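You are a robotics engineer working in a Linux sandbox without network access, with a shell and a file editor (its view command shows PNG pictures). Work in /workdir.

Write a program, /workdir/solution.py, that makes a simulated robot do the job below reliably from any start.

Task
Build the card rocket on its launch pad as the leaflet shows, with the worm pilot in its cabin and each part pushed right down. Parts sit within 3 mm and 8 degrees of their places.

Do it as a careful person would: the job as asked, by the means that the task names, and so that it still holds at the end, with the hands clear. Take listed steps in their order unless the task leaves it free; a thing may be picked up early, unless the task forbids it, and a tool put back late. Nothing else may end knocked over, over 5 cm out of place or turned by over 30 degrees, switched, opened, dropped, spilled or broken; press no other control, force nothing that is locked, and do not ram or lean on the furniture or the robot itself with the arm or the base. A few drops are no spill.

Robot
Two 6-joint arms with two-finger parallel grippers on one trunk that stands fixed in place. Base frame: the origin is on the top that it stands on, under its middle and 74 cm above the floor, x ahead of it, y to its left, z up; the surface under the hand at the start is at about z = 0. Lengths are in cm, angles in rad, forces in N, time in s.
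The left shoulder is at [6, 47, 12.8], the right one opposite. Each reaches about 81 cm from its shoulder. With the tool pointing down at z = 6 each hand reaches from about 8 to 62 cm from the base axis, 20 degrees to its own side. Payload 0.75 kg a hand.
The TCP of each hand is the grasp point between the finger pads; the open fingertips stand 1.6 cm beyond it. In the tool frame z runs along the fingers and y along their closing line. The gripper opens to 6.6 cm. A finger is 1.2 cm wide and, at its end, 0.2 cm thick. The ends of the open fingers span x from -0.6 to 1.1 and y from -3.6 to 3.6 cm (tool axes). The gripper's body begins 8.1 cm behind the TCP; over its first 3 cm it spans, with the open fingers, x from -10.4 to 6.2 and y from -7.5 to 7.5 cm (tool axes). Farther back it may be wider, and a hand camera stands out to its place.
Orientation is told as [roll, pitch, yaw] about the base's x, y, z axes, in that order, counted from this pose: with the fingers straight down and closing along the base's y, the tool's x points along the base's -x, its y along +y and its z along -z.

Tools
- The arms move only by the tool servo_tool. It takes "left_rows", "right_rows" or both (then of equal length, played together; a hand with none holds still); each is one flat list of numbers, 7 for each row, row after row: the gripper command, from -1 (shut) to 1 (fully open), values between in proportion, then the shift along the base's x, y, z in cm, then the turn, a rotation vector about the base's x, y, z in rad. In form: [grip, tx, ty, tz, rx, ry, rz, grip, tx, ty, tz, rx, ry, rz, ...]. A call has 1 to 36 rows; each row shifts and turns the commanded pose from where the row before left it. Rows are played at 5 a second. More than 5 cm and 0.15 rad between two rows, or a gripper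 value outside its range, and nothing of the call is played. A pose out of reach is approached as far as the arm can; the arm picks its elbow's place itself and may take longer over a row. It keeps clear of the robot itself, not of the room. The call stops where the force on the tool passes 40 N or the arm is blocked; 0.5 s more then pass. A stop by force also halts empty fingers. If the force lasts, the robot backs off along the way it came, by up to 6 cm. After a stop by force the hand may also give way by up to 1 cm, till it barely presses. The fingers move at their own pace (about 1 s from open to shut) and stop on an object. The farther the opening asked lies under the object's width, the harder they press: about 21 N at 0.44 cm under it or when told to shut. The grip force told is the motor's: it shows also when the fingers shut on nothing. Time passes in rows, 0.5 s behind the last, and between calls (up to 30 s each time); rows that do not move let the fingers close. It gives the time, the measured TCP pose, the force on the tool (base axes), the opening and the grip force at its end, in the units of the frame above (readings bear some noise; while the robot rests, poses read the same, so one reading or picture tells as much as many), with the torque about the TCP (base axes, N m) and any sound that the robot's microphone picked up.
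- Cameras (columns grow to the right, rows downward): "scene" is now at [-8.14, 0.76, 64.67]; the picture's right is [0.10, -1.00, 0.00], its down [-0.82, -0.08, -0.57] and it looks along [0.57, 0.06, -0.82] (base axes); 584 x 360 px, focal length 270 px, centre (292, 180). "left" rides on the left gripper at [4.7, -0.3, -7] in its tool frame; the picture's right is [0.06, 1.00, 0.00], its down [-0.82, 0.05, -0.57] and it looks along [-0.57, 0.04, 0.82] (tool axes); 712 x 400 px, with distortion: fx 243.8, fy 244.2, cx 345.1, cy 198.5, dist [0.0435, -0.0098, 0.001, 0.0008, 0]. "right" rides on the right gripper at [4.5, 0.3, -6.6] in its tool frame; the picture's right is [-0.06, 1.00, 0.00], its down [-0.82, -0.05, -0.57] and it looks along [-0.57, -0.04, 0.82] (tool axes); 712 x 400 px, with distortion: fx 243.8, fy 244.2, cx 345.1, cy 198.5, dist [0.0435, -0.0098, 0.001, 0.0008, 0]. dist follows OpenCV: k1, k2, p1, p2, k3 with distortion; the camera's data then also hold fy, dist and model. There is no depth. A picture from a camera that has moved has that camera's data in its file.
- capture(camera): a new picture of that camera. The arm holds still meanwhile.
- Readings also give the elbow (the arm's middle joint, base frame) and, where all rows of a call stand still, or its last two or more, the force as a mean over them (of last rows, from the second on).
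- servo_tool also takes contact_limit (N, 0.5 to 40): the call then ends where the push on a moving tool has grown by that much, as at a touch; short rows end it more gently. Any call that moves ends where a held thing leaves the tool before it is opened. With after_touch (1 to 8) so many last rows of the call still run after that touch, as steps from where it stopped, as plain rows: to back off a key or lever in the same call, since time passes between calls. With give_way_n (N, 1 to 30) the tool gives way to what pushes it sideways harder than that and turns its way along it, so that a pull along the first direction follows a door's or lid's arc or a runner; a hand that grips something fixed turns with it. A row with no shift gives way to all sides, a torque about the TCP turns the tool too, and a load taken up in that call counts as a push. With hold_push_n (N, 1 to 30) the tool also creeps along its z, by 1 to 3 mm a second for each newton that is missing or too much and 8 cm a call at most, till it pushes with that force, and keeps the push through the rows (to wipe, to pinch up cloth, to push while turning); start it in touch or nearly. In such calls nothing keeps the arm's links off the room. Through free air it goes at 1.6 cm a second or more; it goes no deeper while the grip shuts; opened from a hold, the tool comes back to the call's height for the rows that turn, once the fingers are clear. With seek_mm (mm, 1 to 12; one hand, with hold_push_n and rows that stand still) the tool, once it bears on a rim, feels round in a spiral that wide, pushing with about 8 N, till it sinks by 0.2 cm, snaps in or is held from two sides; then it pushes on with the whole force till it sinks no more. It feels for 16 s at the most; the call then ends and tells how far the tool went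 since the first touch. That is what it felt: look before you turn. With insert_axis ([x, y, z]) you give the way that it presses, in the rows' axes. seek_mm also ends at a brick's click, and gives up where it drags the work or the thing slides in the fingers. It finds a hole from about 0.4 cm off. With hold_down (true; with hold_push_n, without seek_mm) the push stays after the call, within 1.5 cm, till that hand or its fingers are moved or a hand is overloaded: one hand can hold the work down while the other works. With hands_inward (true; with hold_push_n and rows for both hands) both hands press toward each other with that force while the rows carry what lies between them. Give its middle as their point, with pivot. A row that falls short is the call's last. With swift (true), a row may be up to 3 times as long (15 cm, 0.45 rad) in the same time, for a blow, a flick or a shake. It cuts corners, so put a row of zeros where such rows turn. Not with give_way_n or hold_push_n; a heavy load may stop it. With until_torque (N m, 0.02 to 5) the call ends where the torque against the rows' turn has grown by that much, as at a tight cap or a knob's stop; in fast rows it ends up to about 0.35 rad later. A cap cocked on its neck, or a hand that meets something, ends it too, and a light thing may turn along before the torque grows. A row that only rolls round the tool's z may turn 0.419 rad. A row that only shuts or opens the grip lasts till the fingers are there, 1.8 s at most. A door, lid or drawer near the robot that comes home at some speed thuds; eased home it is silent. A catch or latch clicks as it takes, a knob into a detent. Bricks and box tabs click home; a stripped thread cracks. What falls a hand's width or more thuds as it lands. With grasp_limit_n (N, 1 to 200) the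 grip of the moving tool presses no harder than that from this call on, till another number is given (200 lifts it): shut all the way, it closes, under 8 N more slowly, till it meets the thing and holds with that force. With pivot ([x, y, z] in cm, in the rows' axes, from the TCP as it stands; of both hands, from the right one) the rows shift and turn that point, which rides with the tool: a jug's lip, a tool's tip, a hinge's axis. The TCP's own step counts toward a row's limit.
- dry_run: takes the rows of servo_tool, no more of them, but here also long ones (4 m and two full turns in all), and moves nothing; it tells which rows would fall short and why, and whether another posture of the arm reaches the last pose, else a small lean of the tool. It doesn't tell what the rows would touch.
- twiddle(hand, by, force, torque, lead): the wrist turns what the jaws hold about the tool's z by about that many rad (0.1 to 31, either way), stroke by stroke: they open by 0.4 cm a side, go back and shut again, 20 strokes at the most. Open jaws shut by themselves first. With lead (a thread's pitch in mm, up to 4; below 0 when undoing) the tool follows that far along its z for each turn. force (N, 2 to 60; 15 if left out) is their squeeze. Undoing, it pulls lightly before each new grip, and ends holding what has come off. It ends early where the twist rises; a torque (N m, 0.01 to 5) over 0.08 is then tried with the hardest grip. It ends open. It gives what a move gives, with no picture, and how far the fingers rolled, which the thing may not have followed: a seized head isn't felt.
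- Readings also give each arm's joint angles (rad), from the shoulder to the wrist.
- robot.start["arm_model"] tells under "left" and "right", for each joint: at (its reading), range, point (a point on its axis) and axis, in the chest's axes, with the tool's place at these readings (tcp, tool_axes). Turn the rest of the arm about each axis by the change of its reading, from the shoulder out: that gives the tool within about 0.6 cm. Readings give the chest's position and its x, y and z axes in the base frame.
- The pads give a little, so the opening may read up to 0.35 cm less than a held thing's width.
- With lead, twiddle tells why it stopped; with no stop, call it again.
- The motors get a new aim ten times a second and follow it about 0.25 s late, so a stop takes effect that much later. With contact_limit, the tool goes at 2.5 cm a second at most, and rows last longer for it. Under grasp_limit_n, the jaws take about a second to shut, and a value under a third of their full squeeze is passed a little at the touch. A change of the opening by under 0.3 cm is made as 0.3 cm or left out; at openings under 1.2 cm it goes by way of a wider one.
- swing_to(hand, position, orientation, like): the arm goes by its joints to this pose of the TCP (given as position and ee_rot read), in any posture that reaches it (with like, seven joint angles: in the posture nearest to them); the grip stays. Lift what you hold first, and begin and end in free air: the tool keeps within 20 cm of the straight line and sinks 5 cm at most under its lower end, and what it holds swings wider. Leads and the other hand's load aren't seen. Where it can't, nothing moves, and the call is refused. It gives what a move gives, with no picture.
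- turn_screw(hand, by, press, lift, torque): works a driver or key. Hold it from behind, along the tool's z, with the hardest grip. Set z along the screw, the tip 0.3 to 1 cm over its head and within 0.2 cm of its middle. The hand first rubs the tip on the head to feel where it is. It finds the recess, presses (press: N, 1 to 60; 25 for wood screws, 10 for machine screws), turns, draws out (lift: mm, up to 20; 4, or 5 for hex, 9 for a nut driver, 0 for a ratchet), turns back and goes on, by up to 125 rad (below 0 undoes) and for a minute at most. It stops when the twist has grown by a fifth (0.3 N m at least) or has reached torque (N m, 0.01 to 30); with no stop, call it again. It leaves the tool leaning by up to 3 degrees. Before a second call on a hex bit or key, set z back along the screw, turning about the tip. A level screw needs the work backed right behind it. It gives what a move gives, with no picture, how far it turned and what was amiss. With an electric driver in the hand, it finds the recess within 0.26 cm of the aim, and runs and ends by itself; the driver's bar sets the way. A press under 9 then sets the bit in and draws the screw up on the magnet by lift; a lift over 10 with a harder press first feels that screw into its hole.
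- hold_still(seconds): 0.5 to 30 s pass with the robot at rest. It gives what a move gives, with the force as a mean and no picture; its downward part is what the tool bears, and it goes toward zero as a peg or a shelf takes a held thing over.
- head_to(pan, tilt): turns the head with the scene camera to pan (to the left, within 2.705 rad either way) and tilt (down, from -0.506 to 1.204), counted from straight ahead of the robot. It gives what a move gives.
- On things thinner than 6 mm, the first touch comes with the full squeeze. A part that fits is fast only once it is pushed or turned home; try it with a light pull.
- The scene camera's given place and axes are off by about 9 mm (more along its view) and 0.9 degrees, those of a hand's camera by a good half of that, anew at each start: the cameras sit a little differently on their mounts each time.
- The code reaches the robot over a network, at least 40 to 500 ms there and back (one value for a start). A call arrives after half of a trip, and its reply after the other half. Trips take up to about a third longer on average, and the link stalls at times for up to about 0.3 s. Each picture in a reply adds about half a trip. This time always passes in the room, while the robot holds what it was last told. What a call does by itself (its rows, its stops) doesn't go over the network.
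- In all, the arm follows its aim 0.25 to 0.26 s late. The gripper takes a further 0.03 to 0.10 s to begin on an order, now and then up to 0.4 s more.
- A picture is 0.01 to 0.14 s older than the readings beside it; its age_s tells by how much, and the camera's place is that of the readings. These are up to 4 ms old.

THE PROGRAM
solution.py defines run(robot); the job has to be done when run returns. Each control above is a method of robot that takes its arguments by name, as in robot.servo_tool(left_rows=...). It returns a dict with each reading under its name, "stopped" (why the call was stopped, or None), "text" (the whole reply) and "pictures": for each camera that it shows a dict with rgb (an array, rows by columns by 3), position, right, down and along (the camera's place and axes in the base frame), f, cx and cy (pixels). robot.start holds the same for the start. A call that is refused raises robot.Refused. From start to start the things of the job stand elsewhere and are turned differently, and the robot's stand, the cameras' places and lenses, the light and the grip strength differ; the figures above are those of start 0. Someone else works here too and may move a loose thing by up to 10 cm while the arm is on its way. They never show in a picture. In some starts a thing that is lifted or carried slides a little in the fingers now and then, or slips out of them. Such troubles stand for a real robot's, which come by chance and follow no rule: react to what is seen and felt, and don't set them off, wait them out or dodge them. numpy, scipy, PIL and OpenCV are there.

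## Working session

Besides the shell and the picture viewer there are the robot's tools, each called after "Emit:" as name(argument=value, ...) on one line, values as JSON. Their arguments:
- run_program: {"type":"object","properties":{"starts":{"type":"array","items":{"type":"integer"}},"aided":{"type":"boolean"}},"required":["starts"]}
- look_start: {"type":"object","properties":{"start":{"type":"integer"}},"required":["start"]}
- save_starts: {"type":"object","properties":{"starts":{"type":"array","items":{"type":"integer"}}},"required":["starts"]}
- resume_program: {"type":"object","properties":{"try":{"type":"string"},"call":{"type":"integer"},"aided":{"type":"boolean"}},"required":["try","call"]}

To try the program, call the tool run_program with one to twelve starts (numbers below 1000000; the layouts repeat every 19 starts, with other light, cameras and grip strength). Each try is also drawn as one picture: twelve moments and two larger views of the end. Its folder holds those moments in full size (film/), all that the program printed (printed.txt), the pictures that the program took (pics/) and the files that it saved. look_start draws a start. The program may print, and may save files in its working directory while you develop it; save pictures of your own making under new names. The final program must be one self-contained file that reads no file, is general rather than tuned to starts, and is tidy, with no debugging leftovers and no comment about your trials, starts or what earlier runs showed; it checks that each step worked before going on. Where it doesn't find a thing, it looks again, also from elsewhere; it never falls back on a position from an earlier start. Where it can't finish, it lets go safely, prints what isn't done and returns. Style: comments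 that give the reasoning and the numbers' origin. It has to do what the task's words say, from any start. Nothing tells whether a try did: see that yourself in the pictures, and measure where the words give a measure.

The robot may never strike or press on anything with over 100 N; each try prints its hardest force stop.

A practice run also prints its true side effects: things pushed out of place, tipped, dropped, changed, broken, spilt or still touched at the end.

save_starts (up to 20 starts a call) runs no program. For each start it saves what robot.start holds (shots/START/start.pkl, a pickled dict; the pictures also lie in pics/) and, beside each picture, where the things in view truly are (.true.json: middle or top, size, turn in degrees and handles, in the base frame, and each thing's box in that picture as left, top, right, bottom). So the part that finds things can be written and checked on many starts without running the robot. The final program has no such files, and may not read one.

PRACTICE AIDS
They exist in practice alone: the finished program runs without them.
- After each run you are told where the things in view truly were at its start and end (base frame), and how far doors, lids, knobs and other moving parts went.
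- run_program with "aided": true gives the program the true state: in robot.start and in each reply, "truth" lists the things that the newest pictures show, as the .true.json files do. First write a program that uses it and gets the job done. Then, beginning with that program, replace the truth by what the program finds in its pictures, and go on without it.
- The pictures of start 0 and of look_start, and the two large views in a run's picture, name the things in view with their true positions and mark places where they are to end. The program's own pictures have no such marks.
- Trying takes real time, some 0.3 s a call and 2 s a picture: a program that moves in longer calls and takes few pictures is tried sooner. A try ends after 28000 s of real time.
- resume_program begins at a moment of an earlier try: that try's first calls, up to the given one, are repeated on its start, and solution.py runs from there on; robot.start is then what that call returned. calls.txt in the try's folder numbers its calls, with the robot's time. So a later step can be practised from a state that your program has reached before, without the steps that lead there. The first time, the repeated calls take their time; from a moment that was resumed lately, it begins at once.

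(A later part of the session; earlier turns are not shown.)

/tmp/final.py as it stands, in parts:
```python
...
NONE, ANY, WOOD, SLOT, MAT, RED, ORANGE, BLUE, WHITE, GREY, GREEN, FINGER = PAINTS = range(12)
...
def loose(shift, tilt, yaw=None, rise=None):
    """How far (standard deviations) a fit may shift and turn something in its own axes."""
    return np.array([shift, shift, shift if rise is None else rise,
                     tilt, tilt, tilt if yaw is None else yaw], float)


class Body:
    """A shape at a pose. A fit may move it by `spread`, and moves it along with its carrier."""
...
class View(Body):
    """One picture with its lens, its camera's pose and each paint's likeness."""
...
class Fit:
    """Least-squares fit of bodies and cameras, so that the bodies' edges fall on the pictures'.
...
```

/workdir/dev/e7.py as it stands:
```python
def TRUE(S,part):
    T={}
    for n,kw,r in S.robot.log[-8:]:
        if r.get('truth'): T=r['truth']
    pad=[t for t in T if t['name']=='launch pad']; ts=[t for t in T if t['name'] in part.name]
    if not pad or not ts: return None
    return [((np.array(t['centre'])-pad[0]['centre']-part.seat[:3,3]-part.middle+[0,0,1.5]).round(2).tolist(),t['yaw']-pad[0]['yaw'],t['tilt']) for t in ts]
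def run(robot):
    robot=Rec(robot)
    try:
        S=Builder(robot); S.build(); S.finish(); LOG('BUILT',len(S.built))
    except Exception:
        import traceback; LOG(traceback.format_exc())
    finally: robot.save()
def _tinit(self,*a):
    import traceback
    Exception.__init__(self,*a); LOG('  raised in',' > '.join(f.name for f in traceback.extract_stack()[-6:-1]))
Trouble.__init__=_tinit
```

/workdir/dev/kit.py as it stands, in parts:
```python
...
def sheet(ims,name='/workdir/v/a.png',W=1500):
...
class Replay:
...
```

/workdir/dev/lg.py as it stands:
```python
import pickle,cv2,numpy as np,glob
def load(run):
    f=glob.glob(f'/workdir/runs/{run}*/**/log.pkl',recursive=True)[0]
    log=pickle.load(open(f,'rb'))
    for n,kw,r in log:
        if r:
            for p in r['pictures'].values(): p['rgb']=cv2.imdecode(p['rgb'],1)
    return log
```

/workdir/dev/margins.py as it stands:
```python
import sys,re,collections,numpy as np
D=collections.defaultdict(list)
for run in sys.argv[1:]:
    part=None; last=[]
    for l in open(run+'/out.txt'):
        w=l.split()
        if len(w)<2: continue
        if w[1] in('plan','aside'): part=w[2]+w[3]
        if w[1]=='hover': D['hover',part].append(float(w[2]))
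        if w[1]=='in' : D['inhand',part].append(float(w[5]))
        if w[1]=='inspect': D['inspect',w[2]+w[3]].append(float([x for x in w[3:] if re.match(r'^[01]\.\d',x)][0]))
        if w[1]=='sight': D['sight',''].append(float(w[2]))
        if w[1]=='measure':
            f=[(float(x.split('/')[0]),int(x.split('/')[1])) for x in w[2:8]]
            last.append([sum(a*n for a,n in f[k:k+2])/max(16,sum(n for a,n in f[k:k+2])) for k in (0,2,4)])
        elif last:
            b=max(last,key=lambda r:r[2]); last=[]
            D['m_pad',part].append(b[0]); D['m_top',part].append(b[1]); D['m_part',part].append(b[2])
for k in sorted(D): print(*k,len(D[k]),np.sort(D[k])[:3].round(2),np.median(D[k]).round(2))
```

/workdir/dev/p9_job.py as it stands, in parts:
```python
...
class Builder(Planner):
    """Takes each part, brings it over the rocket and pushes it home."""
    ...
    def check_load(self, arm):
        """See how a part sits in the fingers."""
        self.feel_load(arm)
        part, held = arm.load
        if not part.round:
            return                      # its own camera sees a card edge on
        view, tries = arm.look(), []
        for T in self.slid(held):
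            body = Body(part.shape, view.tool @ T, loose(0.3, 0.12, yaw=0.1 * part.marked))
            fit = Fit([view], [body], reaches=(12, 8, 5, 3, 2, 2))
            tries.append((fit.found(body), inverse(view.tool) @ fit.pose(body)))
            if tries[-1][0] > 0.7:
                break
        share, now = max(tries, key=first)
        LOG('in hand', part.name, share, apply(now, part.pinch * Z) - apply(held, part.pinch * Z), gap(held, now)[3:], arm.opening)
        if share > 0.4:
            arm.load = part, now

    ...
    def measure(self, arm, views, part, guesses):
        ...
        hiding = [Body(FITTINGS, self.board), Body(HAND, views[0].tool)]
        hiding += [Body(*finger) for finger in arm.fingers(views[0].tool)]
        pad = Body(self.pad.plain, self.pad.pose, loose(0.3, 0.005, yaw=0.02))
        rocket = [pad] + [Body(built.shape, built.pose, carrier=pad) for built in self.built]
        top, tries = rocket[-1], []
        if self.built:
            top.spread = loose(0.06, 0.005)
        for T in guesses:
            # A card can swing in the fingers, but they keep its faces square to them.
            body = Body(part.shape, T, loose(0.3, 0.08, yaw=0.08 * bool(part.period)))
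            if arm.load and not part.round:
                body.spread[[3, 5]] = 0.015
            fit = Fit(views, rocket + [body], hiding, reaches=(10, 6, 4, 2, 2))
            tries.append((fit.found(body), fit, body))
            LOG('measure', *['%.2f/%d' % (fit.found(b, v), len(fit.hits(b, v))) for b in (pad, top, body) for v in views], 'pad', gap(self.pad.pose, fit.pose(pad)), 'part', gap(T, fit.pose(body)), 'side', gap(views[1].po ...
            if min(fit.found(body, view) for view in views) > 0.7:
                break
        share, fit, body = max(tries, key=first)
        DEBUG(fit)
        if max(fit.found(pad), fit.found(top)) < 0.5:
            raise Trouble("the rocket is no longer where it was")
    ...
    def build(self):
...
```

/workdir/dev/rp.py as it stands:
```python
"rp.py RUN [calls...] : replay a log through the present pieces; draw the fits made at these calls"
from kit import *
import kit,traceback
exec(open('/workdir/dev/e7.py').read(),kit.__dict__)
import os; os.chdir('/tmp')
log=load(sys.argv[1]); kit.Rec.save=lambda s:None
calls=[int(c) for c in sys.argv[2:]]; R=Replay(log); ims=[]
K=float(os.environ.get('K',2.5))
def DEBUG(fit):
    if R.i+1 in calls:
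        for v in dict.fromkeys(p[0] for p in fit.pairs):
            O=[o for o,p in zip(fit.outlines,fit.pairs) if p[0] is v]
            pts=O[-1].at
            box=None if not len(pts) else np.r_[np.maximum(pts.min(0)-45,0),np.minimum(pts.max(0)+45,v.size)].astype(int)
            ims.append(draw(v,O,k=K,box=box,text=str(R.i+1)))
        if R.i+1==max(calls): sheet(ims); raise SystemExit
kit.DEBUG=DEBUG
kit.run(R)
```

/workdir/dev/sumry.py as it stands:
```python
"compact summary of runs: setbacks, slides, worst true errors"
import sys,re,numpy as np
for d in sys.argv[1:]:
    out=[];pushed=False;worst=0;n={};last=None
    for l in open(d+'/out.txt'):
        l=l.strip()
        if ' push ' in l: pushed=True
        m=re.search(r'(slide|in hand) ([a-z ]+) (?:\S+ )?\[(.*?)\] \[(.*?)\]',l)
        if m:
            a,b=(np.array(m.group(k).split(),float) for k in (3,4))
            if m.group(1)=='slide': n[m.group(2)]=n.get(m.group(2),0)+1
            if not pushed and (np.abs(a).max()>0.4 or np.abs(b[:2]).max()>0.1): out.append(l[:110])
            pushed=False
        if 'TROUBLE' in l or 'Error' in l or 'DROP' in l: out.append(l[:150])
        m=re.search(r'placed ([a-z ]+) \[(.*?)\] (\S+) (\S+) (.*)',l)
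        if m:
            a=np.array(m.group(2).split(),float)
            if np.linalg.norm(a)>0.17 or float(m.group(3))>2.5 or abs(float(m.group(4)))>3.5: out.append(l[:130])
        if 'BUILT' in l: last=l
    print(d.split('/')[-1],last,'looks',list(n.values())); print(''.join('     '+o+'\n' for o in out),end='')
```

Emit:
run_program(starts=[3817,5717,5708,5713,5710,5714,5718,5703,5704,5709], aided=true)

```text
start 3817: the program ran to its end; ended at 648 s after 507 calls; force stops 0; side effects: none; picture: runs/031_start3817/film.png
truly, at the start (base frame, cm): launch pad middle [34.9, 3.4, 2.4], turned 117.0 degrees; fin card middle [20.5, 9.0, 3.6], turned -92.0 degrees; fin card middle [19.9, -7.0, 3.6], turned -92.0 degrees; slit tube middle [32.3, 26.2, 4.0], turned -55.0 degrees; cabin deck middle [18.9, -19.1, 2.7], turned 128.0 degrees; worm pilot middle [30.8, -13.1, 3.4], turned 159.0 degrees; cabin tube middle [40.5, 18.8, 4.1], turned 29.0 degrees; nose cone middle [28.3, -24.3, 3.7], turned -84.0 degrees; rocket project board middle [41.2, 0.3, 1.2], turned -92.0 degrees; rocket leaflet middle [57.1, -0.3, 14.2], turned -92.0 degrees
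truly, at the end (base frame, cm): launch pad middle [34.9, 3.5, 2.4], turned 117.0 degrees; fin card middle [34.9, 3.5, 5.4], turned -63.0 degrees; fin card middle [34.9, 3.5, 5.4], turned -153.0 degrees; slit tube middle [34.9, 3.5, 8.4], turned -153.0 degrees; cabin deck middle [35.0, 3.5, 12.3], turned 126.0 degrees; worm pilot middle [34.9, 3.5, 15.5], turned -61.0 degrees; cabin tube middle [34.9, 3.5, 16.2], turned 28.0 degrees; nose cone middle [34.9, 3.5, 21.5], turned -18.0 degrees; blue tape gun middle [26.4, 67.7, 2.9], turned 5.0 degrees; rocket project board middle [41.2, 0.3, 1.2], turned -92.0 degrees
The rocket is built.

start 5717: the program ran to its end; ended at 681 s after 466 calls; force stops 0; side effects: none; picture: runs/031_start5717/film.png
truly, at the start (base frame, cm): launch pad middle [34.9, 3.4, 2.4], turned 117.0 degrees; fin card middle [20.5, 9.0, 3.6], turned -92.0 degrees; fin card middle [19.9, -7.0, 3.6], turned -92.0 degrees; slit tube middle [32.3, 26.2, 4.0], turned -55.0 degrees; cabin deck middle [18.9, -19.1, 2.7], turned 128.0 degrees; worm pilot middle [30.8, -13.1, 3.4], turned 159.0 degrees; cabin tube middle [40.5, 18.8, 4.1], turned 29.0 degrees; nose cone middle [28.3, -24.3, 3.7], turned -84.0 degrees; rocket project board middle [41.2, 0.3, 1.2], turned -92.0 degrees; rocket leaflet middle [57.1, -0.3, 14.2], turned -92.0 degrees
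truly, at the end (base frame, cm): launch pad middle [34.9, 3.5, 2.4], turned 117.0 degrees; fin card middle [35.0, 3.5, 5.4], turned -63.0 degrees; fin card middle [35.0, 3.5, 5.4], turned -154.0 degrees; slit tube middle [35.0, 3.5, 8.4], turned -153.0 degrees; cabin deck middle [35.0, 3.5, 12.3], turned 126.0 degrees; cabin tube middle [35.0, 3.5, 16.2], turned 26.0 degrees; nose cone middle [35.0, 3.5, 21.5], turned -114.0 degrees; blue tape gun middle [26.3, 67.7, 2.9], turned 5.0 degrees; rocket project board middle [41.2, 0.3, 1.2], turned -92.0 degrees
The rocket is built.

start 5708: the program ran to its end; ended at 800 s after 483 calls; force stops 0; side effects: none; picture: runs/031_start5708/film.png
truly, at the start (base frame, cm): launch pad middle [26.0, -1.2, 2.4], turned -92.0 degrees; fin card middle [12.8, 7.3, 3.6], turned -92.0 degrees; fin card middle [12.3, -8.7, 3.6], turned -92.0 degrees; slit tube middle [31.8, 13.6, 4.5], turned 74.0 degrees; cabin deck middle [34.0, -19.8, 2.7], turned 102.0 degrees; worm pilot middle [16.7, -26.4, 1.1], turned -11.0 degrees; cabin tube middle [26.5, 24.0, 3.7], turned 51.0 degrees; nose cone middle [17.2, -16.6, 4.2], turned -153.0 degrees; rocket leaflet middle [49.4, -2.0, 14.2], turned -92.0 degrees; rocket project board middle [33.5, -1.4, 1.2], turned -92.0 degrees
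truly, at the end (base frame, cm): launch pad middle [26.1, -1.2, 2.4], turned -93.0 degrees; fin card middle [26.1, -1.2, 5.4], turned -93.0 degrees; fin card middle [26.1, -1.2, 5.4], turned 177.0 degrees; slit tube middle [26.1, -1.2, 8.4], turned 87.0 degrees; cabin deck middle [26.1, -1.3, 12.3], turned 132.0 degrees; worm pilot middle [26.1, -1.4, 15.5], turned -93.0 degrees; cabin tube middle [26.1, -1.3, 16.2], turned 86.0 degrees; nose cone middle [26.1, -1.4, 21.5], turned 176.0 degrees; rocket project board middle [33.5, -1.4, 1.2], turned -92.0 degrees; rocket leaflet middle [49.4, -2.0, 14.2], turned -92.0 degrees; blue tape gun middle [21.4, 67.7, 2.9], turned 5.0 degrees
Setback: the cabin tube is no longer where it was.
The rocket is built.

start 5713: the program ran to its end; ended at 749 s after 512 calls; force stops 0; side effects: none; picture: runs/031_start5713/film.png
truly, at the start (base frame, cm): launch pad middle [31.0, -7.3, 2.4], turned -93.0 degrees; fin card middle [17.9, 1.4, 3.6], turned -93.0 degrees; fin card middle [17.1, -14.6, 3.6], turned -93.0 degrees; slit tube middle [22.5, 12.2, 4.5], turned 99.0 degrees; cabin deck middle [39.6, -26.3, 2.7], turned -3.0 degrees; worm pilot middle [25.3, -32.6, 1.1], turned 164.0 degrees; cabin tube middle [39.3, 17.7, 3.6], turned -18.0 degrees; nose cone middle [29.6, -24.2, 4.2], turned -93.0 degrees; rocket project board middle [38.5, -7.7, 1.2], turned -93.0 degrees; rocket leaflet middle [54.3, -8.5, 14.2], turned -93.0 degrees
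truly, at the end (base frame, cm): launch pad middle [31.0, -7.3, 2.4], turned -93.0 degrees; fin card middle [31.0, -7.3, 5.4], turned -93.0 degrees; fin card middle [31.0, -7.3, 5.4], turned 177.0 degrees; slit tube middle [31.0, -7.3, 8.4], turned 87.0 degrees; cabin deck middle [31.0, -7.4, 12.3], turned 27.0 degrees; worm pilot middle [31.0, -7.4, 15.5], turned -93.0 degrees; cabin tube middle [31.0, -7.4, 16.2], turned -94.0 degrees; nose cone middle [31.0, -7.4, 21.5], turned -64.0 degrees; rocket project board middle [38.5, -7.7, 1.2], turned -93.0 degrees; blue tape gun middle [26.3, 62.7, 2.9], turned 5.0 degrees; rocket leaflet middle [54.3, -8.5, 14.2], turned -93.0 degrees
The rocket is built.

start 5710: the program ran to its end; ended at 669 s after 442 calls; force stops 0; side effects: none; picture: runs/031_start5710/film.png
truly, at the start (base frame, cm): launch pad middle [28.7, -2.5, 2.4], turned -90.0 degrees; fin card middle [15.2, 5.5, 3.6], turned -90.0 degrees; fin card middle [15.2, -10.5, 3.6], turned -90.0 degrees; slit tube middle [27.9, 18.5, 4.5], turned 114.0 degrees; cabin deck middle [37.3, -21.9, 2.7], turned 165.0 degrees; worm pilot middle [19.6, -26.7, 2.5], turned 102.0 degrees; cabin tube middle [19.4, 16.7, 4.1], turned -58.0 degrees; nose cone middle [2.7, -16.5, 2.0], turned 72.0 degrees; rocket leaflet middle [52.1, -2.5, 14.2], turned -90.0 degrees; rocket project board middle [36.2, -2.5, 1.2], turned -90.0 degrees
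truly, at the end (base frame, cm): launch pad middle [28.7, -2.6, 2.4], turned -90.0 degrees; fin card middle [28.8, -2.6, 5.4], turned -90.0 degrees; fin card middle [28.7, -2.6, 5.4], turned -180.0 degrees; slit tube middle [28.8, -2.6, 8.4], turned 90.0 degrees; cabin deck middle [28.8, -2.6, 12.3], turned -163.0 degrees; worm pilot middle [28.8, -2.6, 15.5], turned -87.0 degrees; cabin tube middle [28.8, -2.6, 16.2], turned -90.0 degrees; nose cone middle [28.8, -2.7, 21.5], turned 24.0 degrees; rocket project board middle [36.2, -2.5, 1.2], turned -90.0 degrees; blue tape gun middle [21.4, 67.7, 2.9], turned 5.0 degrees; rocket leaflet middle [52.1, -2.5, 14.2], turned -90.0 degrees
The rocket is built.

start 5714: the program ran to its end; ended at 637 s after 465 calls; force stops 0; side effects: none; picture: runs/031_start5714/film.png
truly, at the start (base frame, cm): launch pad middle [28.4, 0.0, 2.4], turned -87.0 degrees; fin card middle [14.5, 7.4, 3.6], turned -87.0 degrees; fin card middle [15.3, -8.6, 3.6], turned -87.0 degrees; slit tube middle [18.1, 18.7, 4.5], turned -171.0 degrees; cabin deck middle [36.7, -19.1, 2.7], turned 91.0 degrees; worm pilot middle [18.4, -20.9, 3.4], turned 41.0 degrees; cabin tube middle [31.2, 20.2, 4.1], turned -176.0 degrees; nose cone middle [3.7, -16.6, 2.0], turned 31.0 degrees; rocket leaflet middle [51.7, 1.1, 14.2], turned -87.0 degrees; rocket project board middle [35.9, 0.4, 1.2], turned -87.0 degrees
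truly, at the end (base frame, cm): launch pad middle [28.5, 0.0, 2.4], turned -86.0 degrees; fin card middle [28.5, 0.0, 5.4], turned -86.0 degrees; fin card middle [28.5, 0.0, 5.4], turned -176.0 degrees; slit tube middle [28.5, 0.0, 8.4], turned -176.0 degrees; cabin deck middle [28.5, 0.0, 12.3], turned 122.0 degrees; worm pilot middle [28.6, 0.0, 15.5], turned -85.0 degrees; cabin tube middle [28.5, 0.0, 16.2], turned -178.0 degrees; nose cone middle [28.6, -0.1, 21.5], turned 71.0 degrees; rocket project board middle [35.9, 0.4, 1.2], turned -87.0 degrees; blue tape gun middle [21.3, 67.7, 2.9], turned 5.0 degrees; rocket leaflet middle [51.7, 1.1, 14.2], turned -87.0 degrees
The rocket is built.

start 5718: the program ran to its end; ended at 628 s after 456 calls; force stops 0; side effects: none; picture: runs/031_start5718/film.png
truly, at the start (base frame, cm): launch pad middle [33.7, -2.5, 2.4], turned -90.0 degrees; fin card middle [20.2, 5.5, 3.6], turned -90.0 degrees; fin card middle [20.2, -10.5, 3.6], turned -90.0 degrees; slit tube middle [33.0, 25.1, 3.6], turned 13.0 degrees; cabin deck middle [30.6, -26.7, 2.3], turned 173.0 degrees; worm pilot middle [25.7, -19.5, 3.4], turned -90.0 degrees; cabin tube middle [27.5, 13.5, 4.1], turned 54.0 degrees; nose cone middle [21.5, -32.4, 2.0], turned -119.0 degrees; rocket project board middle [41.2, -2.5, 1.2], turned -90.0 degrees; rocket leaflet middle [57.1, -2.5, 14.2], turned -90.0 degrees
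truly, at the end (base frame, cm): launch pad middle [33.7, -2.4, 2.4], turned -90.0 degrees; fin card middle [33.7, -2.4, 5.4], turned -90.0 degrees; slit tube middle [33.7, -2.4, 8.4], turned 0.0 degrees; cabin deck middle [33.8, -2.4, 12.3], turned -67.0 degrees; worm pilot middle [33.8, -2.3, 15.5], turned -92.0 degrees; cabin tube middle [33.8, -2.4, 16.2], turned 89.0 degrees; nose cone middle [33.8, -2.4, 21.5], turned -69.0 degrees; rocket project board middle [41.2, -2.5, 1.2], turned -90.0 degrees; blue tape gun middle [26.3, 67.7, 2.9], turned 5.0 degrees; rocket leaflet middle [57.1, -2.5, 14.2], turned -90.0 degrees
The rocket is built.

start 5703: the program ran to its end; ended at 628 s after 424 calls; force stops 0; side effects: none; picture: runs/031_start5703/film.png
truly, at the start (base frame, cm): launch pad middle [29.8, -9.0, 2.4], turned -93.0 degrees; fin card middle [16.7, -0.4, 3.6], turned -93.0 degrees; fin card middle [16.0, -16.4, 3.6], turned -93.0 degrees; slit tube middle [33.9, 20.6, 2.4], turned 176.0 degrees; cabin deck middle [32.8, -29.4, 2.7], turned -179.0 degrees; worm pilot middle [18.9, -28.2, 3.4], turned -41.0 degrees; cabin tube middle [34.9, 5.9, 4.1], turned -115.0 degrees; nose cone middle [25.4, -31.3, 4.2], turned 33.0 degrees; blue tape gun middle [26.3, 62.7, 2.9], turned 5.0 degrees; brown carton right top flap middle [33.0, 83.5, 0.5], turned to -0.0 degrees (shut 90.0, open 0.0); rocket leaflet middle [53.2, -10.0, 14.2], turned -93.0 degrees; rocket project board middle [37.3, -9.3, 1.2], turned -93.0 degrees; brown carton right wall middle [24.0, 83.5, 0.5], turned to 2.0 degrees (shut 90.0, open 0.0); brown carton back top flap middle [33.3, 87.0, 1.2], turned to 0.0 degrees (shut 90.0, open 0.0)
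truly, at the end (base frame, cm): launch pad middle [29.8, -9.0, 2.4], turned -93.0 degrees; fin card middle [29.8, -9.0, 5.4], turned -93.0 degrees; fin card middle [29.8, -9.0, 5.4], turned 177.0 degrees; slit tube middle [29.8, -9.0, 8.4], turned -3.0 degrees; cabin deck middle [29.8, -9.0, 12.3], turned -150.0 degrees; worm pilot middle [29.7, -9.0, 15.5], turned -92.0 degrees; cabin tube middle [29.8, -9.0, 16.2], turned -93.0 degrees; nose cone middle [29.7, -9.0, 21.5], turned 64.0 degrees; rocket project board middle [37.3, -9.3, 1.2], turned -93.0 degrees; rocket leaflet middle [53.2, -10.0, 14.2], turned -93.0 degrees; blue tape gun middle [26.3, 62.7, 2.9], turned 5.0 degrees
truly, parts that move: brown carton right top flap turns from 90 (shut) to 0 (open) degrees: -0 at the start, -0 to -0 on the way, -0 at the end; brown carton right wall turns from 90 (shut) to 0 (open) degrees: 2 at the start, 2 to 2 on the way, 2 at the end; brown carton back top flap turns from 90 (shut) to 0 (open) degrees: 0 at the start, 0 to 0 on the way, 0 at the end
The rocket is built.

start 5704: the program ran to its end; ended at 704 s after 446 calls; force stops 0; side effects: none; picture: runs/031_start5704/film.png
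truly, at the start (base frame, cm): launch pad middle [34.1, -7.7, 2.4], turned -91.0 degrees; fin card middle [20.8, 0.6, 3.6], turned -91.0 degrees; fin card middle [20.5, -15.3, 3.6], turned -91.0 degrees; slit tube middle [9.5, 7.5, 2.4], turned -2.0 degrees; cabin deck middle [37.9, -26.0, 2.7], turned 176.0 degrees; worm pilot middle [22.9, -28.7, 3.4], turned 7.0 degrees; cabin tube middle [35.6, 10.1, 4.1], turned 126.0 degrees; nose cone middle [24.6, -23.1, 4.2], turned 5.0 degrees; rocket project board middle [41.6, -7.8, 1.2], turned -91.0 degrees; rocket leaflet middle [57.5, -8.2, 14.2], turned -91.0 degrees
truly, at the end (base frame, cm): launch pad middle [34.3, -7.4, 2.4], turned -91.0 degrees; fin card middle [34.3, -7.4, 5.4], turned -91.0 degrees; fin card middle [34.3, -7.5, 5.4], turned 179.0 degrees; slit tube middle [34.3, -7.5, 8.4], turned 89.0 degrees; cabin deck middle [34.3, -7.5, 12.3], turned -155.0 degrees; worm pilot middle [34.4, -7.5, 15.5], turned -93.0 degrees; cabin tube middle [34.3, -7.5, 16.2], turned 88.0 degrees; nose cone middle [34.3, -7.4, 21.5], turned -26.0 degrees; rocket project board middle [41.6, -7.8, 1.2], turned -91.0 degrees; blue tape gun middle [26.4, 62.7, 2.9], turned 5.0 degrees; rocket leaflet middle [57.5, -8.2, 14.2], turned -91.0 degrees
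The rocket is built.

start 5709: the program ran to its end; ended at 839 s after 493 calls; force stops 0; side effects: none; picture: runs/031_start5709/film.png
truly, at the start (base frame, cm): launch pad middle [31.9, -7.8, 2.4], turned -95.0 degrees; fin card middle [19.1, 1.3, 3.6], turned -95.0 degrees; fin card middle [17.8, -14.7, 3.6], turned -95.0 degrees; slit tube middle [26.7, 12.8, 4.5], turned 53.0 degrees; cabin deck middle [16.6, -26.6, 2.7], turned -114.0 degrees; worm pilot middle [25.2, -32.9, 1.1], turned 175.0 degrees; cabin tube middle [37.5, 12.3, 4.1], turned 5.0 degrees; nose cone middle [34.7, -24.6, 4.2], turned 0.0 degrees; rocket project board middle [39.4, -8.4, 1.2], turned -95.0 degrees; rocket leaflet middle [55.2, -9.6, 14.2], turned -95.0 degrees
truly, at the end (base frame, cm): launch pad middle [31.9, -7.8, 2.4], turned -95.0 degrees; fin card middle [31.9, -7.8, 5.4], turned -95.0 degrees; fin card middle [31.9, -7.8, 5.4], turned 175.0 degrees; slit tube middle [31.9, -7.8, 8.4], turned -5.0 degrees; cabin deck middle [31.9, -7.8, 12.3], turned -168.0 degrees; worm pilot middle [32.0, -7.8, 15.5], turned -94.0 degrees; cabin tube middle [31.9, -7.8, 16.2], turned -6.0 degrees; nose cone middle [32.0, -7.8, 21.5], turned 30.0 degrees; rocket project board middle [39.4, -8.4, 1.2], turned -95.0 degrees; blue tape gun middle [26.4, 62.7, 2.9], turned 5.0 degrees; rocket leaflet middle [55.2, -9.6, 14.2], turned -95.0 degrees
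The rocket is built.
```

```bash
cd /workdir; python3 dev/sumry.py runs/031_* | cut -c1-200; grep -h "aside\|plan worm\|plan nose" runs/031_start3817/out.txt runs/031_start5717/out.txt | cut -c1-200; grep -h "placed worm" runs/031_*/out.txt; python3 dev/margins.py runs/031_* | awk '{ if ($4<"[0.6") print }'
```

```text
031_start3817 [508] BUILT 7 looks [4, 3, 3, 3, 3, 3, 5]
031_start5703 [425] BUILT 7 looks [3, 3, 4, 3, 3, 3, 3]
031_start5704 [447] BUILT 7 looks [3, 3, 3, 3, 3, 3, 3]
031_start5708 [484] BUILT 7 looks [3, 3, 3, 3, 3, 3, 3]
     [137] placed orange fin card [-0.095  0.125  0.125] 2.151 -0.162 [([-0.1, -0.1, 0.0], 0.0, 0), ([-0.1, -0.1, 0.0], 270.0, 0)]
     [373] TROUBLE the cabin tube is no longer where it was
031_start5709 [494] BUILT 7 looks [4, 3, 3, 5, 3, 3, 3]
031_start5710 [443] BUILT 7 looks [3, 3, 3, 3, 3, 3, 3]
     [144] placed orange fin card [-0.062  0.138  0.084] 1.064 -1.331 [([0.0, 0.0, 0.0], 0.0, 0), ([0.0, 0.1, 0.0], -90.0, 0)]
031_start5713 [513] BUILT 7 looks [3, 3, 5, 3, 3, 4, 4]
031_start5714 [466] BUILT 7 looks [3, 3, 3, 3, 3, 3, 4]
031_start5717 [467] BUILT 7 looks [3, 3, 3, 3, 3, 3, 3]
031_start5718 [457] BUILT 7 looks [3, 3, 3, 3, 2, 3, 3]
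     [60] slide red fin card [ 0.003 -0.005  0.692] [-0.003  0.017 -0.002]
[288] plan worm pilot right 0.568 put [ 0.263  0.287 -0.921] [-0.623 -0.678 -0.389] at [34.496  3.891 13.   ]
[395] aside nose cone right 0.621 put [ 0.  0. -1.] [-0.707 -0.707 -0.   ] at [  9.417 -10.274   0.   ] [-0. -0.  1.]
[426] plan nose cone left 0.558 put [ 0.142 -0.139 -0.98 ] [-0.698  0.688 -0.199] at [34.645  3.805 18.2  ]
[267] plan worm pilot right 0.597 put [ 0.294  0.256 -0.921] [-0.694 -0.605 -0.389] at [34.509  3.877 13.   ]
[387] aside nose cone right 0.632 put [ 0.  0. -1.] [-0.866 -0.5   -0.   ] at [10.082  7.821  0.   ] [-0. -0.  1.]
[422] plan nose cone left 0.466 put [ 0.098 -0.173 -0.98 ] [-0.484  0.852 -0.199] at [34.603  3.834 18.2  ]
[335] placed worm pilot [-0.059 -0.066 -0.065] 1.037 1.771 [([0.1, 0.1, 0.01], -180.0, 0)]
[324] placed worm pilot [ 0.054  0.013 -0.037] 0.305 0.339 [([-0.1, 0.0, 0.01], 1.0, 0)]
[336] placed worm pilot [ 0.014  0.009 -0.015] 0.093 0.874 [([0.1, 0.0, 0.01], -1.0, 0)]
[362] placed worm pilot [ 0.064 -0.01  -0.053] 1.729 0.572 [([-0.1, 0.0, 0.01], 0.0, 0)]
[389] placed worm pilot [-0.043 -0.033 -0.054] 0.604 1.31 [([0.2, 0.1, 0.01], 0.0, 0)]
[301] placed worm pilot [ 0.06  -0.043 -0.071] 0.967 -0.145 [([0.0, 0.0, 0.01], 0.0, 0)]
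[380] placed worm pilot [-0.005 -0.001 -0.08 ] 0.154 -0.86 [([0.1, 0.0, 0.01], -1.0, 0)]
[313] placed worm pilot [ 0.072  0.022 -0.061] 1.274 0.439 [([0.0, 0.0, 0.01], 1.0, 0)]
[317] placed worm pilot [ 0.01   0.015 -0.065] 0.795 0.483 [([0.1, 0.0, 0.01], -180.0, 0)]
[317] placed worm pilot [ 0.06  -0.081 -0.027] 0.238 1.098 [([0.0, 0.2, 0.01], 0.0, 0)]
hover cabintube 11 [0.18 0.86 0.86] 0.92
inhand wormpilot 28 [0.39 0.53 0.61] 0.78
inspect cabintube 24 [0.   0.89 0.9 ] 0.92
inspect slittube 24 [0.   0.88 0.89] 0.93
m_part orangefin 40 [0.52 0.53 0.61] 0.78
m_part redfin 42 [0.59 0.61 0.64] 0.88
m_top cabintube 41 [0. 0. 0.] 0.08
m_top slittube 43 [0.52 0.66 0.67] 0.84
sight  140 [0.42 0.79 0.81] 0.96
```

```bash
cd /workdir; grep -H -B2 -A3 "sight 0.4" runs/031_*/out.txt | cut -c1-200; grep "^\[137\]\|^\[133\]" runs/031_start5708/out.txt | cut -c1-230;  grep "^\[144\]" runs/031_start5710/out.txt | cut -c1-230; cd dev; timeout 300 python3 rp.py 031_start5708 137 > /dev/null
```

```text
runs/031_start5714/out.txt-[16] sight 1.0 404 [ 0.022 -0.015 -0.042 -0.002 -0.008 -0.001]
runs/031_start5714/out.txt-[18] sight 0.979 188 [-0.135  0.054 -0.014 -0.001  0.004 -0.   ]
runs/031_start5714/out.txt:[21] sight 0.423 333 [-1.939  0.832 -0.403 -0.016  0.018 -0.039]
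runs/031_start5714/out.txt-[23] sight 0.985 323 [-1.989 -1.697  0.667 -0.008  0.04  -0.022]
runs/031_start5714/out.txt-[25] sight 0.946 239 [ 0.484 -0.634  0.499  0.005 -0.021 -0.026]
runs/031_start5714/out.txt-[27] sight 0.946 351 [-0.048 -0.018  0.077 -0.001  0.006  0.002]
[133] measure 0.93/336 0.94/206 0.95/125 0.84/58 0.69/72 0.76/72 pad [ 0.009  0.02  -0.042 -0.004  0.006  0.002] part [ 0.006 -0.014 -0.014 -0.005  0.006 -0.002] side [ 0.045  0.068 -0.016]
[133] measure 0.94/336 0.95/206 0.94/123 0.84/58 0.60/73 0.75/73 pad [ 0.01   0.02  -0.042 -0.004  0.006  0.002] part [-0.047 -0.017  0.575 -0.005  0.008 -0.002] side [ 0.048  0.069 -0.02 ]
[133] measure 0.90/338 0.90/210 0.96/118 0.86/58 0.57/80 0.27/73 pad [ 0.009  0.017 -0.042 -0.002  0.006  0.002] part [ 0.545 -0.017 -0.601 -0.006 -0.072 -0.005] side [0.052 0.048 0.008]
[133] measure 0.95/335 0.95/203 0.97/118 0.85/59 0.66/79 0.79/68 pad [ 0.01   0.021 -0.043 -0.004  0.005  0.002] part [-0.891  0.001  0.362 -0.001  0.242  0.001] side [ 0.056  0.077 -0.024]
[133] measure 0.93/337 0.94/206 0.96/119 0.84/58 0.61/75 0.74/72 pad [ 0.009  0.02  -0.042 -0.004  0.006  0.002] part [ 0.058 -0.008 -0.604 -0.005  0.004 -0.002] side [ 0.042  0.062 -0.012]
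[133] measure 0.92/339 0.94/205 0.94/121 0.84/58 0.65/74 0.74/72 pad [ 0.009  0.018 -0.042 -0.003  0.006  0.002] part [ 0.006 -0.011 -0.701 -0.005  0.003 -0.002] side [ 0.042  0.055 -0.004]
[133] measure 1.00/293 0.94/200 0.97/116 0.77/44 0.65/111 0.40/115 pad [ 0.009  0.013 -0.042 -0.001  0.006  0.002] part [-0.112  0.169 -0.527  0.02   0.005 -0.001] side [0.043 0.026 0.018]
[133] slide orange fin card [-0.026  0.003  0.016] [0.005 0.006 0.002]
[133] off [ 0.027 -0.024  0.004] [-0.004 -0.     0.001]
[137] measure 0.82/278 0.97/207 0.81/81 0.89/54 0.37/119 0.75/81 pad [ 0.005 -0.065 -0.015 -0.001  0.004 -0.002] part [-0.061 -0.024  0.112 -0.038 -0.003 -0.004] side [ 0.012 -0.038  0.007]
[137] measure 0.80/286 0.97/205 0.81/81 0.89/54 0.38/120 0.72/83 pad [ 0.005 -0.065 -0.014 -0.001  0.004 -0.002] part [-0.066 -0.016  0.156 -0.03  -0.01  -0.002] side [ 0.004 -0.043  0.004]
[137] measure 0.97/229 0.82/228 0.87/76 0.74/47 0.62/130 0.06/141 pad [ 0.003 -0.065 -0.015 -0.001  0.004 -0.002] part [-0.1    0.142 -0.194  0.02   0.004  0.   ] side [ 0.022 -0.043  0.016]
[137] measure 0.97/229 0.71/268 0.88/77 0.45/44 0.52/144 0.00/120 pad [ 0.002 -0.065 -0.015 -0.001  0.004 -0.002] part [-0.118  0.113  0.185 -0.016  0.004 -0.001] side [-0.01  -0.052 -0.   ]
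[137] placed orange fin card [-0.095  0.125  0.125] 2.151 -0.162 [([-0.1, -0.1, 0.0], 0.0, 0), ([-0.1, -0.1, 0.0], 270.0, 0)]
[144] measure 0.81/290 0.93/203 0.85/87 0.92/53 0.40/112 0.69/91 pad [-0.017 -0.023 -0.014 -0.001  0.003 -0.001] part [-0.104  0.148  0.071  0.012  0.016 -0.024] side [ 0.058 -0.037  0.033]
[144] measure 0.82/284 0.93/194 0.83/87 0.92/53 0.37/114 0.67/93 pad [-0.017 -0.023 -0.013 -0.001  0.003 -0.001] part [-0.116  0.124  0.102  0.013  0.007 -0.027] side [ 0.056 -0.039  0.035]
[144] measure 0.92/250 0.80/229 0.88/89 0.80/50 0.48/187 0.06/141 pad [-0.018 -0.024 -0.012 -0.001  0.004 -0.001] part [-0.069  0.155  0.007  0.005  0.003  0.   ] side [ 0.048 -0.043  0.035]
[144] measure 0.92/249 0.73/256 0.88/81 0.61/41 0.45/137 0.02/121 pad [-0.018 -0.023 -0.013 -0.001  0.004 -0.001] part [ 0.118  0.109 -0.372 -0.005 -0.006  0.001] side [ 0.024 -0.051  0.017]
[144] placed orange fin card [-0.062  0.138  0.084] 1.064 -1.331 [([0.0, 0.0, 0.0], 0.0, 0), ([0.0, 0.1, 0.0], -90.0, 0)]
```

View /workdir/v/a.png

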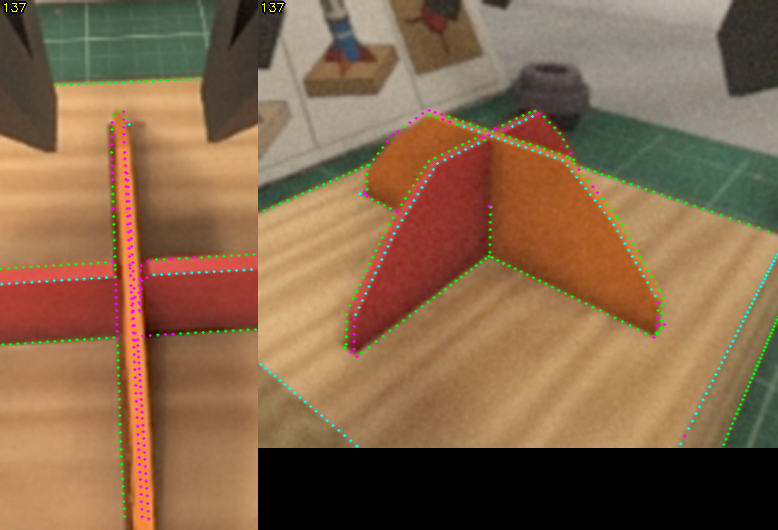

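```bash
cd /workdir/dev; python3 - <<'E'
s=open('p9_job.py').read()
s=s.replace("            # A card can swing in the fingers, but they keep its faces square to them.\n","            # A card can swing in its own plane, but the fingers or the slots keep it in that plane.\n").replace("            if arm.load and not part.round:\n                body.spread","            if not part.round:\n                body.spread")
open('p9_job.py','w').write(s)
E
cat > t81.py <<'E'
"replay till the orange card is placed; print the placed lines"
from kit import *
import kit,os
exec(open('/workdir/dev/e7.py').read(),kit.__dict__); os.chdir('/tmp')
for run in sys.argv[1:]:
    R=Replay(load(run)); kit.DEBUG=lambda f:None; kit.TRUE=lambda *a:None
    class Done(BaseException): pass
    def L(*a):
        if a[0]=='placed':
            print(run,a[1],np.round(a[2],2),round(a[3],2),round(a[4],2),flush=True)
            if 'orange' in a[1]: raise Done
    kit.LOG=L
    try: Builder(R).build()
    except (Done,EOFError) as e: print(e) if str(e) else 0
E
(timeout 500 python3 t81.py 031_start5708 031_start5703 031_start5704 &  timeout 500 python3 t81.py 031_start5710 031_start5713 031_start3817; wait) | sort; grep -H "placed .* card" ../runs/031_start{3817,5703,5704,5708,5710,5713}/out.txt | cut -c1-110
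```

```text
031_start3817 orange fin card [-0.03  0.03 -0.02] 0.33 0.16
031_start3817 red fin card [-0.04  0.   -0.03] 0.31 0.0
031_start5703 orange fin card [-0.05  0.04 -0.02] 0.55 -0.08
031_start5703 red fin card [ 0.09  0.   -0.04] 0.03 0.01
031_start5704 orange fin card [ 0.05 -0.03  0.01] 0.57 0.06
031_start5704 red fin card [ 0.05  0.   -0.  ] 0.33 -0.17
031_start5708 orange fin card [-0.15  0.2   0.11] 0.58 -0.03
031_start5708 red fin card [-0.01 -0.03 -0.01] 0.37 0.15
031_start5710 red fin card [-0.08 -0.01 -0.02] 0.18 -0.04
031_start5713 orange fin card [0.03 0.06 0.01] 0.13 -0.17
031_start5713 red fin card [-0.05 -0.01 -0.03] 0.22 -0.02
log ends or differs at 103
../runs/031_start3817/out.txt:[91] placed red fin card [-0.04   0.004 -0.028] 0.303 -0.011 [([0.0, -0.1, 0.0],
../runs/031_start3817/out.txt:[159] placed orange fin card [-0.032  0.029 -0.023] 0.548 0.176 [([0.0, -0.1, 0.
../runs/031_start5703/out.txt:[79] placed red fin card [ 0.094  0.006 -0.038] 0.055 0.018 [([0.0, 0.1, 0.0], 0
../runs/031_start5703/out.txt:[141] placed orange fin card [-0.04   0.017 -0.017] 0.112 -0.074 [([0.0, 0.0, 0.
../runs/031_start5704/out.txt:[82] placed red fin card [ 0.049  0.003 -0.005] 0.412 -0.177 [([0.0, 0.0, 0.0], 
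../runs/031_start5704/out.txt:[147] placed orange fin card [ 0.043 -0.017  0.011] 0.416 0.03 [([0.0, -0.1, 0.0
../runs/031_start5708/out.txt:[76] placed red fin card [-0.032 -0.012 -0.011] 0.844 0.102 [([0.0, -0.1, 0.0], 
../runs/031_start5708/out.txt:[137] placed orange fin card [-0.095  0.125  0.125] 2.151 -0.162 [([-0.1, -0.1, 
../runs/031_start5710/out.txt:[77] placed red fin card [-0.094 -0.012  0.023] 2.142 -0.328 [([0.0, 0.0, 0.0], 
../runs/031_start5710/out.txt:[144] placed orange fin card [-0.062  0.138  0.084] 1.064 -1.331 [([0.0, 0.0, 0.
../runs/031_start5713/out.txt:[83] placed red fin card [-0.051 -0.    -0.023] 0.35 0.012 [([0.0, 0.0, 0.0], 0.
../runs/031_start5713/out.txt:[150] placed orange fin card [0.031 0.06  0.011] 0.12 -0.176 [([0.0, 0.0, 0.0], 
```

```bash
cd /workdir/dev; cat > t82.py <<'E'
from kit import *
import kit
for run,c in [('031_start5708',136),('031_start5710',143),('031_start5710',76),('029_start1908',137),('031_start5703',140)]:
    log=load(run)
    for i in (c-1,c):
        n,kw,r=log[i-0]
        if n!='capture': continue
        break
    for i in range(c-3,c+1):
        if log[i][0]=='capture': last=i
    print(run,[(i,log[i][1]) for i in range(c-3,c+1) if log[i][0]=='capture'])
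E
timeout 100 python3 t82.py; sed -n 1,40p kit.py
```

```text
031_start5708 [(135, {'camera': 'right'}), (136, {'camera': 'left'})]
031_start5710 [(142, {'camera': 'right'}), (143, {'camera': 'left'})]
031_start5710 [(75, {'camera': 'left'}), (76, {'camera': 'right'})]
029_start1908 [(136, {'camera': 'right'}), (137, {'camera': 'left'})]
031_start5703 [(139, {'camera': 'right'}), (140, {'camera': 'left'})]
import sys,glob,json,pickle,time; sys.path.insert(0,'/workdir/dev')
from lg import load
for f in sorted(glob.glob('/workdir/dev/p[0-9]_*.py'))+['/workdir/dev/rec.py']: exec(compile(open(f).read(),f,'exec'))
TRUE=lambda *a:None
np.set_printoptions(precision=3,suppress=True,linewidth=200)
def draw(view,outlines,k=3,box=None,pad=25,gamma=0.8,text=None):
    pts=np.concatenate([o.at for o in outlines]+[np.zeros((0,2))])
    if box is None and len(pts):
        lo=np.maximum(pts.min(0)-pad,0).astype(int); hi=np.minimum(pts.max(0)+pad,view.size).astype(int)
    elif box is None: lo,hi=np.zeros(2,int),view.size; k=0.5
    else: lo,hi=np.array(box[:2]),np.array(box[2:])
    im=(255*(view.rgb[lo[1]:hi[1],lo[0]:hi[0],::-1]/255)**gamma).astype(np.uint8)
    im=cv2.resize(im,None,fx=k,fy=k,interpolation=cv2.INTER_CUBIC)
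    for o in outlines:
        w=getattr(o,'weight',np.ones(len(o.at))); off=getattr(o,'offset',np.zeros(len(o.at)))
        for p,ww,oo,c in zip(o.at,w,off,o.crease):
            q=((p-lo+0.5)*k-0.5)
            col=((255,255,0) if c else (0,255,0)) if ww>0.2*(0.5 if c else 1) and abs(oo)<1 else (255,0,255)
            cv2.circle(im,tuple(np.rint(q*16).astype(int)),14,col,-1,cv2.LINE_AA,4)
    im=(im[::-1,::-1] if view.size[0]>600 else im).copy()
    if text: cv2.putText(im,text,(2,11),0,.4,(0,0,0),3); cv2.putText(im,text,(2,11),0,.4,(0,255,255),1)
    return im
def sheet(ims,name='/workdir/v/a.png',W=1500):
    rows=[];cur=[];w=0
    for im in ims:
        if cur and w+im.shape[1]>W: rows.append(cur);cur=[];w=0
        cur.append(im);w+=im.shape[1]
    rows.append(cur)
    W=max(sum(i.shape[1] for i in r) for r in rows)
    out=[]
    for r in rows:
        h=max(i.shape[0] for i in r); a=np.zeros((h,W,3),np.uint8); x=0
        for i in r: a[:i.shape[0],x:x+i.shape[1]]=i; x+=i.shape[1]
        out.append(a)
    cv2.imwrite(name,np.vstack(out))
def truth_of(r):
    T={}
    for t in r['truth']: T.setdefault(t['name'],[]).append(t)
    return T
class Replay:
```

```bash
cd /workdir/dev; cat > t82.py <<'E'
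from kit import *
import kit
ims=[]
for run,c,side in [('031_start5708',135,'right'),('031_start5710',142,'right'),('031_start5710',75,'left'),('029_start1908',136,'right'),('031_start5703',139,'right')]:
    log=load(run); w=View(log[0][2]['pictures'][side]).white; v=View(log[c][2]['pictures'][side],w)
    P=RED if c<100 else ORANGE
    m=v.likeness[P][60:110,300:400].sum(0); x=300+int(np.round((m*np.arange(100)).sum()/m.sum())); y=70
    x=300+np.convolve(v.likeness[P][y,300:400],np.ones(5),'same').argmax()
    px=v.rgb[y-1:y+2,x-7:x+9].mean(0)/w; r,g,b=np.log(px.T+6)
    print(run,w); np.set_printoptions(precision=2)
    print(' R',v.rgb[y,x-7:x+9,0].astype(int)); print(' warm',r-g); print(' yell',g-b); print(' like',v.likeness[P][y,x-7:x+9]); print(' wood',v.likeness[WOOD][y,x-7:x+9])
    ims.append(cv2.resize(v.rgb[0:150,x-25:x+25,::-1].astype(np.uint8),None,fx=5,fy=5,interpolation=cv2.INTER_CUBIC))
sheet(ims)
E
timeout 100 python3 t82.py
```

```text
031_start5708 [1.115 1.    0.883]
 R [ 85  79  72  68  63  66 101 189 241 248 247 247 245 234 196 135]
 warm [0.35 0.36 0.38 0.41 0.49 0.69 0.73 0.51 0.5  0.53 0.55 0.56 0.55 0.53 0.53 0.64]
 yell [0.31 0.32 0.35 0.36 0.5  1.16 1.31 0.59 0.6  0.74 0.8  0.79 0.72 0.62 0.58 0.79]
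 like [0.   0.   0.   0.15 0.85 1.   1.   1.   1.   1.   1.   1.   1.   1.   1.   1.  ]
 wood [1.   1.   1.   0.85 0.   0.   0.   0.   0.   0.   0.   0.   0.   0.   0.   0.  ]
031_start5710 [1.07 1.   0.95]
 R [ 57  58  60  93 181 206 211 212 212 213 204 149 101  95  97  97]
 warm [0.98 1.06 1.18 0.92 0.52 0.55 0.57 0.58 0.58 0.56 0.51 0.63 0.93 0.91 0.87 0.91]
 yell [0.12 0.21 1.02 1.16 0.48 0.61 0.71 0.72 0.71 0.66 0.53 0.53 0.51 0.17 0.07 0.05]
 like [0.   0.   1.   1.   0.83 1.   1.   1.   1.   1.   0.84 0.71 0.4  0.   0.   0.  ]
 wood [0. 0. 0. 0. 0. 0. 0. 0. 0. 0. 0. 0. 0. 0. 0. 0.]
031_start5710 [1.06 1.   0.95]
 R [149 151 151 149 136 129 161 191 203 202 202 199 172 119  69  58]
 warm [0.26 0.23 0.23 0.26 0.42 0.75 0.9  0.95 0.99 1.02 1.04 0.96 0.93 1.   1.11 0.67]
 yell [ 0.29  0.31  0.3   0.27  0.32  0.26  0.1   0.02  0.02 -0.01 -0.01  0.02  0.04  0.09  0.29  0.37]
 like [0.   0.   0.   0.   0.11 1.   1.   1.   1.   1.   1.   1.   1.   1.   1.   0.64]
 wood [1.   1.   1.   1.   0.65 0.   0.   0.   0.   0.   0.   0.   0.   0.   0.   0.  ]
029_start1908 [1.08 1.   0.88]
 R [ 29  25  25  19  18  37  96 153 180 184 186 185 177 139  91  73]
 warm [0.61 0.59 0.67 0.73 1.21 1.19 0.64 0.54 0.55 0.57 0.59 0.57 0.53 0.55 0.62 0.49]
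 yell [0.32 0.42 0.28 0.44 0.15 0.72 0.8  0.55 0.6  0.7  0.72 0.68 0.56 0.56 0.71 0.52]
 like [0.02 0.06 0.   0.   0.06 1.   1.   0.97 1.   1.   1.   1.   0.94 0.96 1.   0.71]
 wood [0. 0. 0. 0. 0. 0. 0. 0. 0. 0. 0. 0. 0. 0. 0. 0.]
031_start5703 [1.07 1.   0.89]
 R [ 30  32  43 114 205 206 207 205 201 198 147  74  61  62  63  64]
 warm [0.9  1.1  1.45 0.7  0.49 0.58 0.61 0.62 0.59 0.53 0.59 0.99 0.9  0.82 0.8  0.81]
 yell [0.23 0.34 0.64 0.8  0.44 0.68 0.74 0.75 0.7  0.52 0.56 1.31 0.5  0.25 0.2  0.18]
 like [0.   0.22 1.   1.   0.7  1.   1.   1.   1.   0.89 0.99 1.   0.74 0.   0.   0.  ]
 wood [0. 0. 0. 0. 0. 0. 0. 0. 0. 0. 0. 0. 0. 0. 0. 0.]
```

View /workdir/v/a.png

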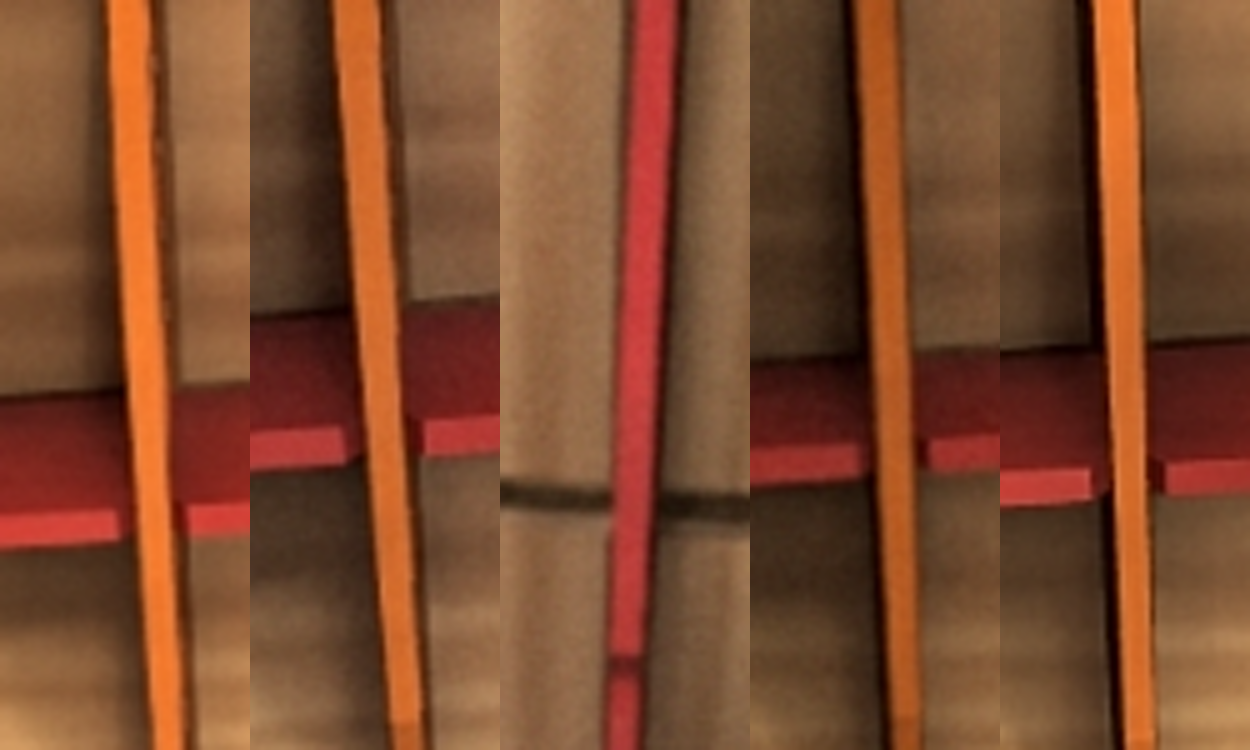

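```bash
cd /workdir/dev; python3 - <<'E'
s=open('p9_job.py').read()
old=s[s.index("            # A card can swing in its own plane"):s.index("            fit = Fit(views, rocket + [body]")]
new='''            body = Body(part.shape, T, loose(0.3, 0.08, yaw=0.08 * bool(part.period)),
                        carrier=None if arm.load else pad)
            # A card can swing in its own plane, but the fingers or the slot keep it in that plane.
            if not part.round:
                body.spread[[1, 3, 5]] = (0.3, 0.015, 0.015) if arm.load else (0.01, 0.003, 0.003)
'''
s=s.replace(old,new); open('p9_job.py','w').write(s)
E
sed -i "s/if 'orange' in a\[1\]: raise Done/if 'nose' in a[1]: raise Done/" t81.py
(timeout 560 python3 t81.py 031_start5708 031_start5703 &  timeout 560 python3 t81.py 031_start5710 031_start5713; wait) | sort -s -k1,1
```

```text
031_start5703 red fin card [ 0.05 -0.05 -0.05] 0.32 -0.1
031_start5703 orange fin card [-0.05  0.04 -0.02] 0.66 0.05
031_start5708 red fin card [-0.04 -0.01 -0.  ] 0.13 0.05
031_start5708 orange fin card [-0.04  0.03  0.03] 0.12 -0.07
031_start5708 slit tube [-0.04  0.   -0.01] 0.11 -0.76
031_start5708 cabin deck [-0.05 -0.02 -0.04] 0.53 0.0
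031_start5708 worm pilot [ 0.05  0.01 -0.04] 0.98 0.64
031_start5708 cabin tube [ 0.01  0.02 -0.  ] 0.2 -1.54
031_start5708 nose cone [ 0.07 -0.02 -0.01] 0.67 0.0
031_start5710 red fin card [-0.09 -0.   -0.02] 0.04 -0.01
031_start5710 orange fin card [0.03 0.   0.02] 0.06 0.05
031_start5710 slit tube [ 0.   -0.08 -0.02] 0.24 -0.26
031_start5710 cabin deck [ 0.03  0.03 -0.04] 0.61 0.0
031_start5710 worm pilot [ 0.06 -0.05 -0.09] 1.28 0.01
031_start5710 cabin tube [ 0.01  0.04 -0.01] 0.31 -0.02
031_start5710 nose cone [-0.01 -0.03 -0.02] 0.27 0.0
031_start5713 red fin card [-0.05 -0.   -0.02] 0.12 -0.01
031_start5713 orange fin card [ 0.07  0.01 -0.  ] 0.17 -0.07
Setback: the cabin tube is no longer where it was.
log ends or differs at 198
log ends or differs at 175
```

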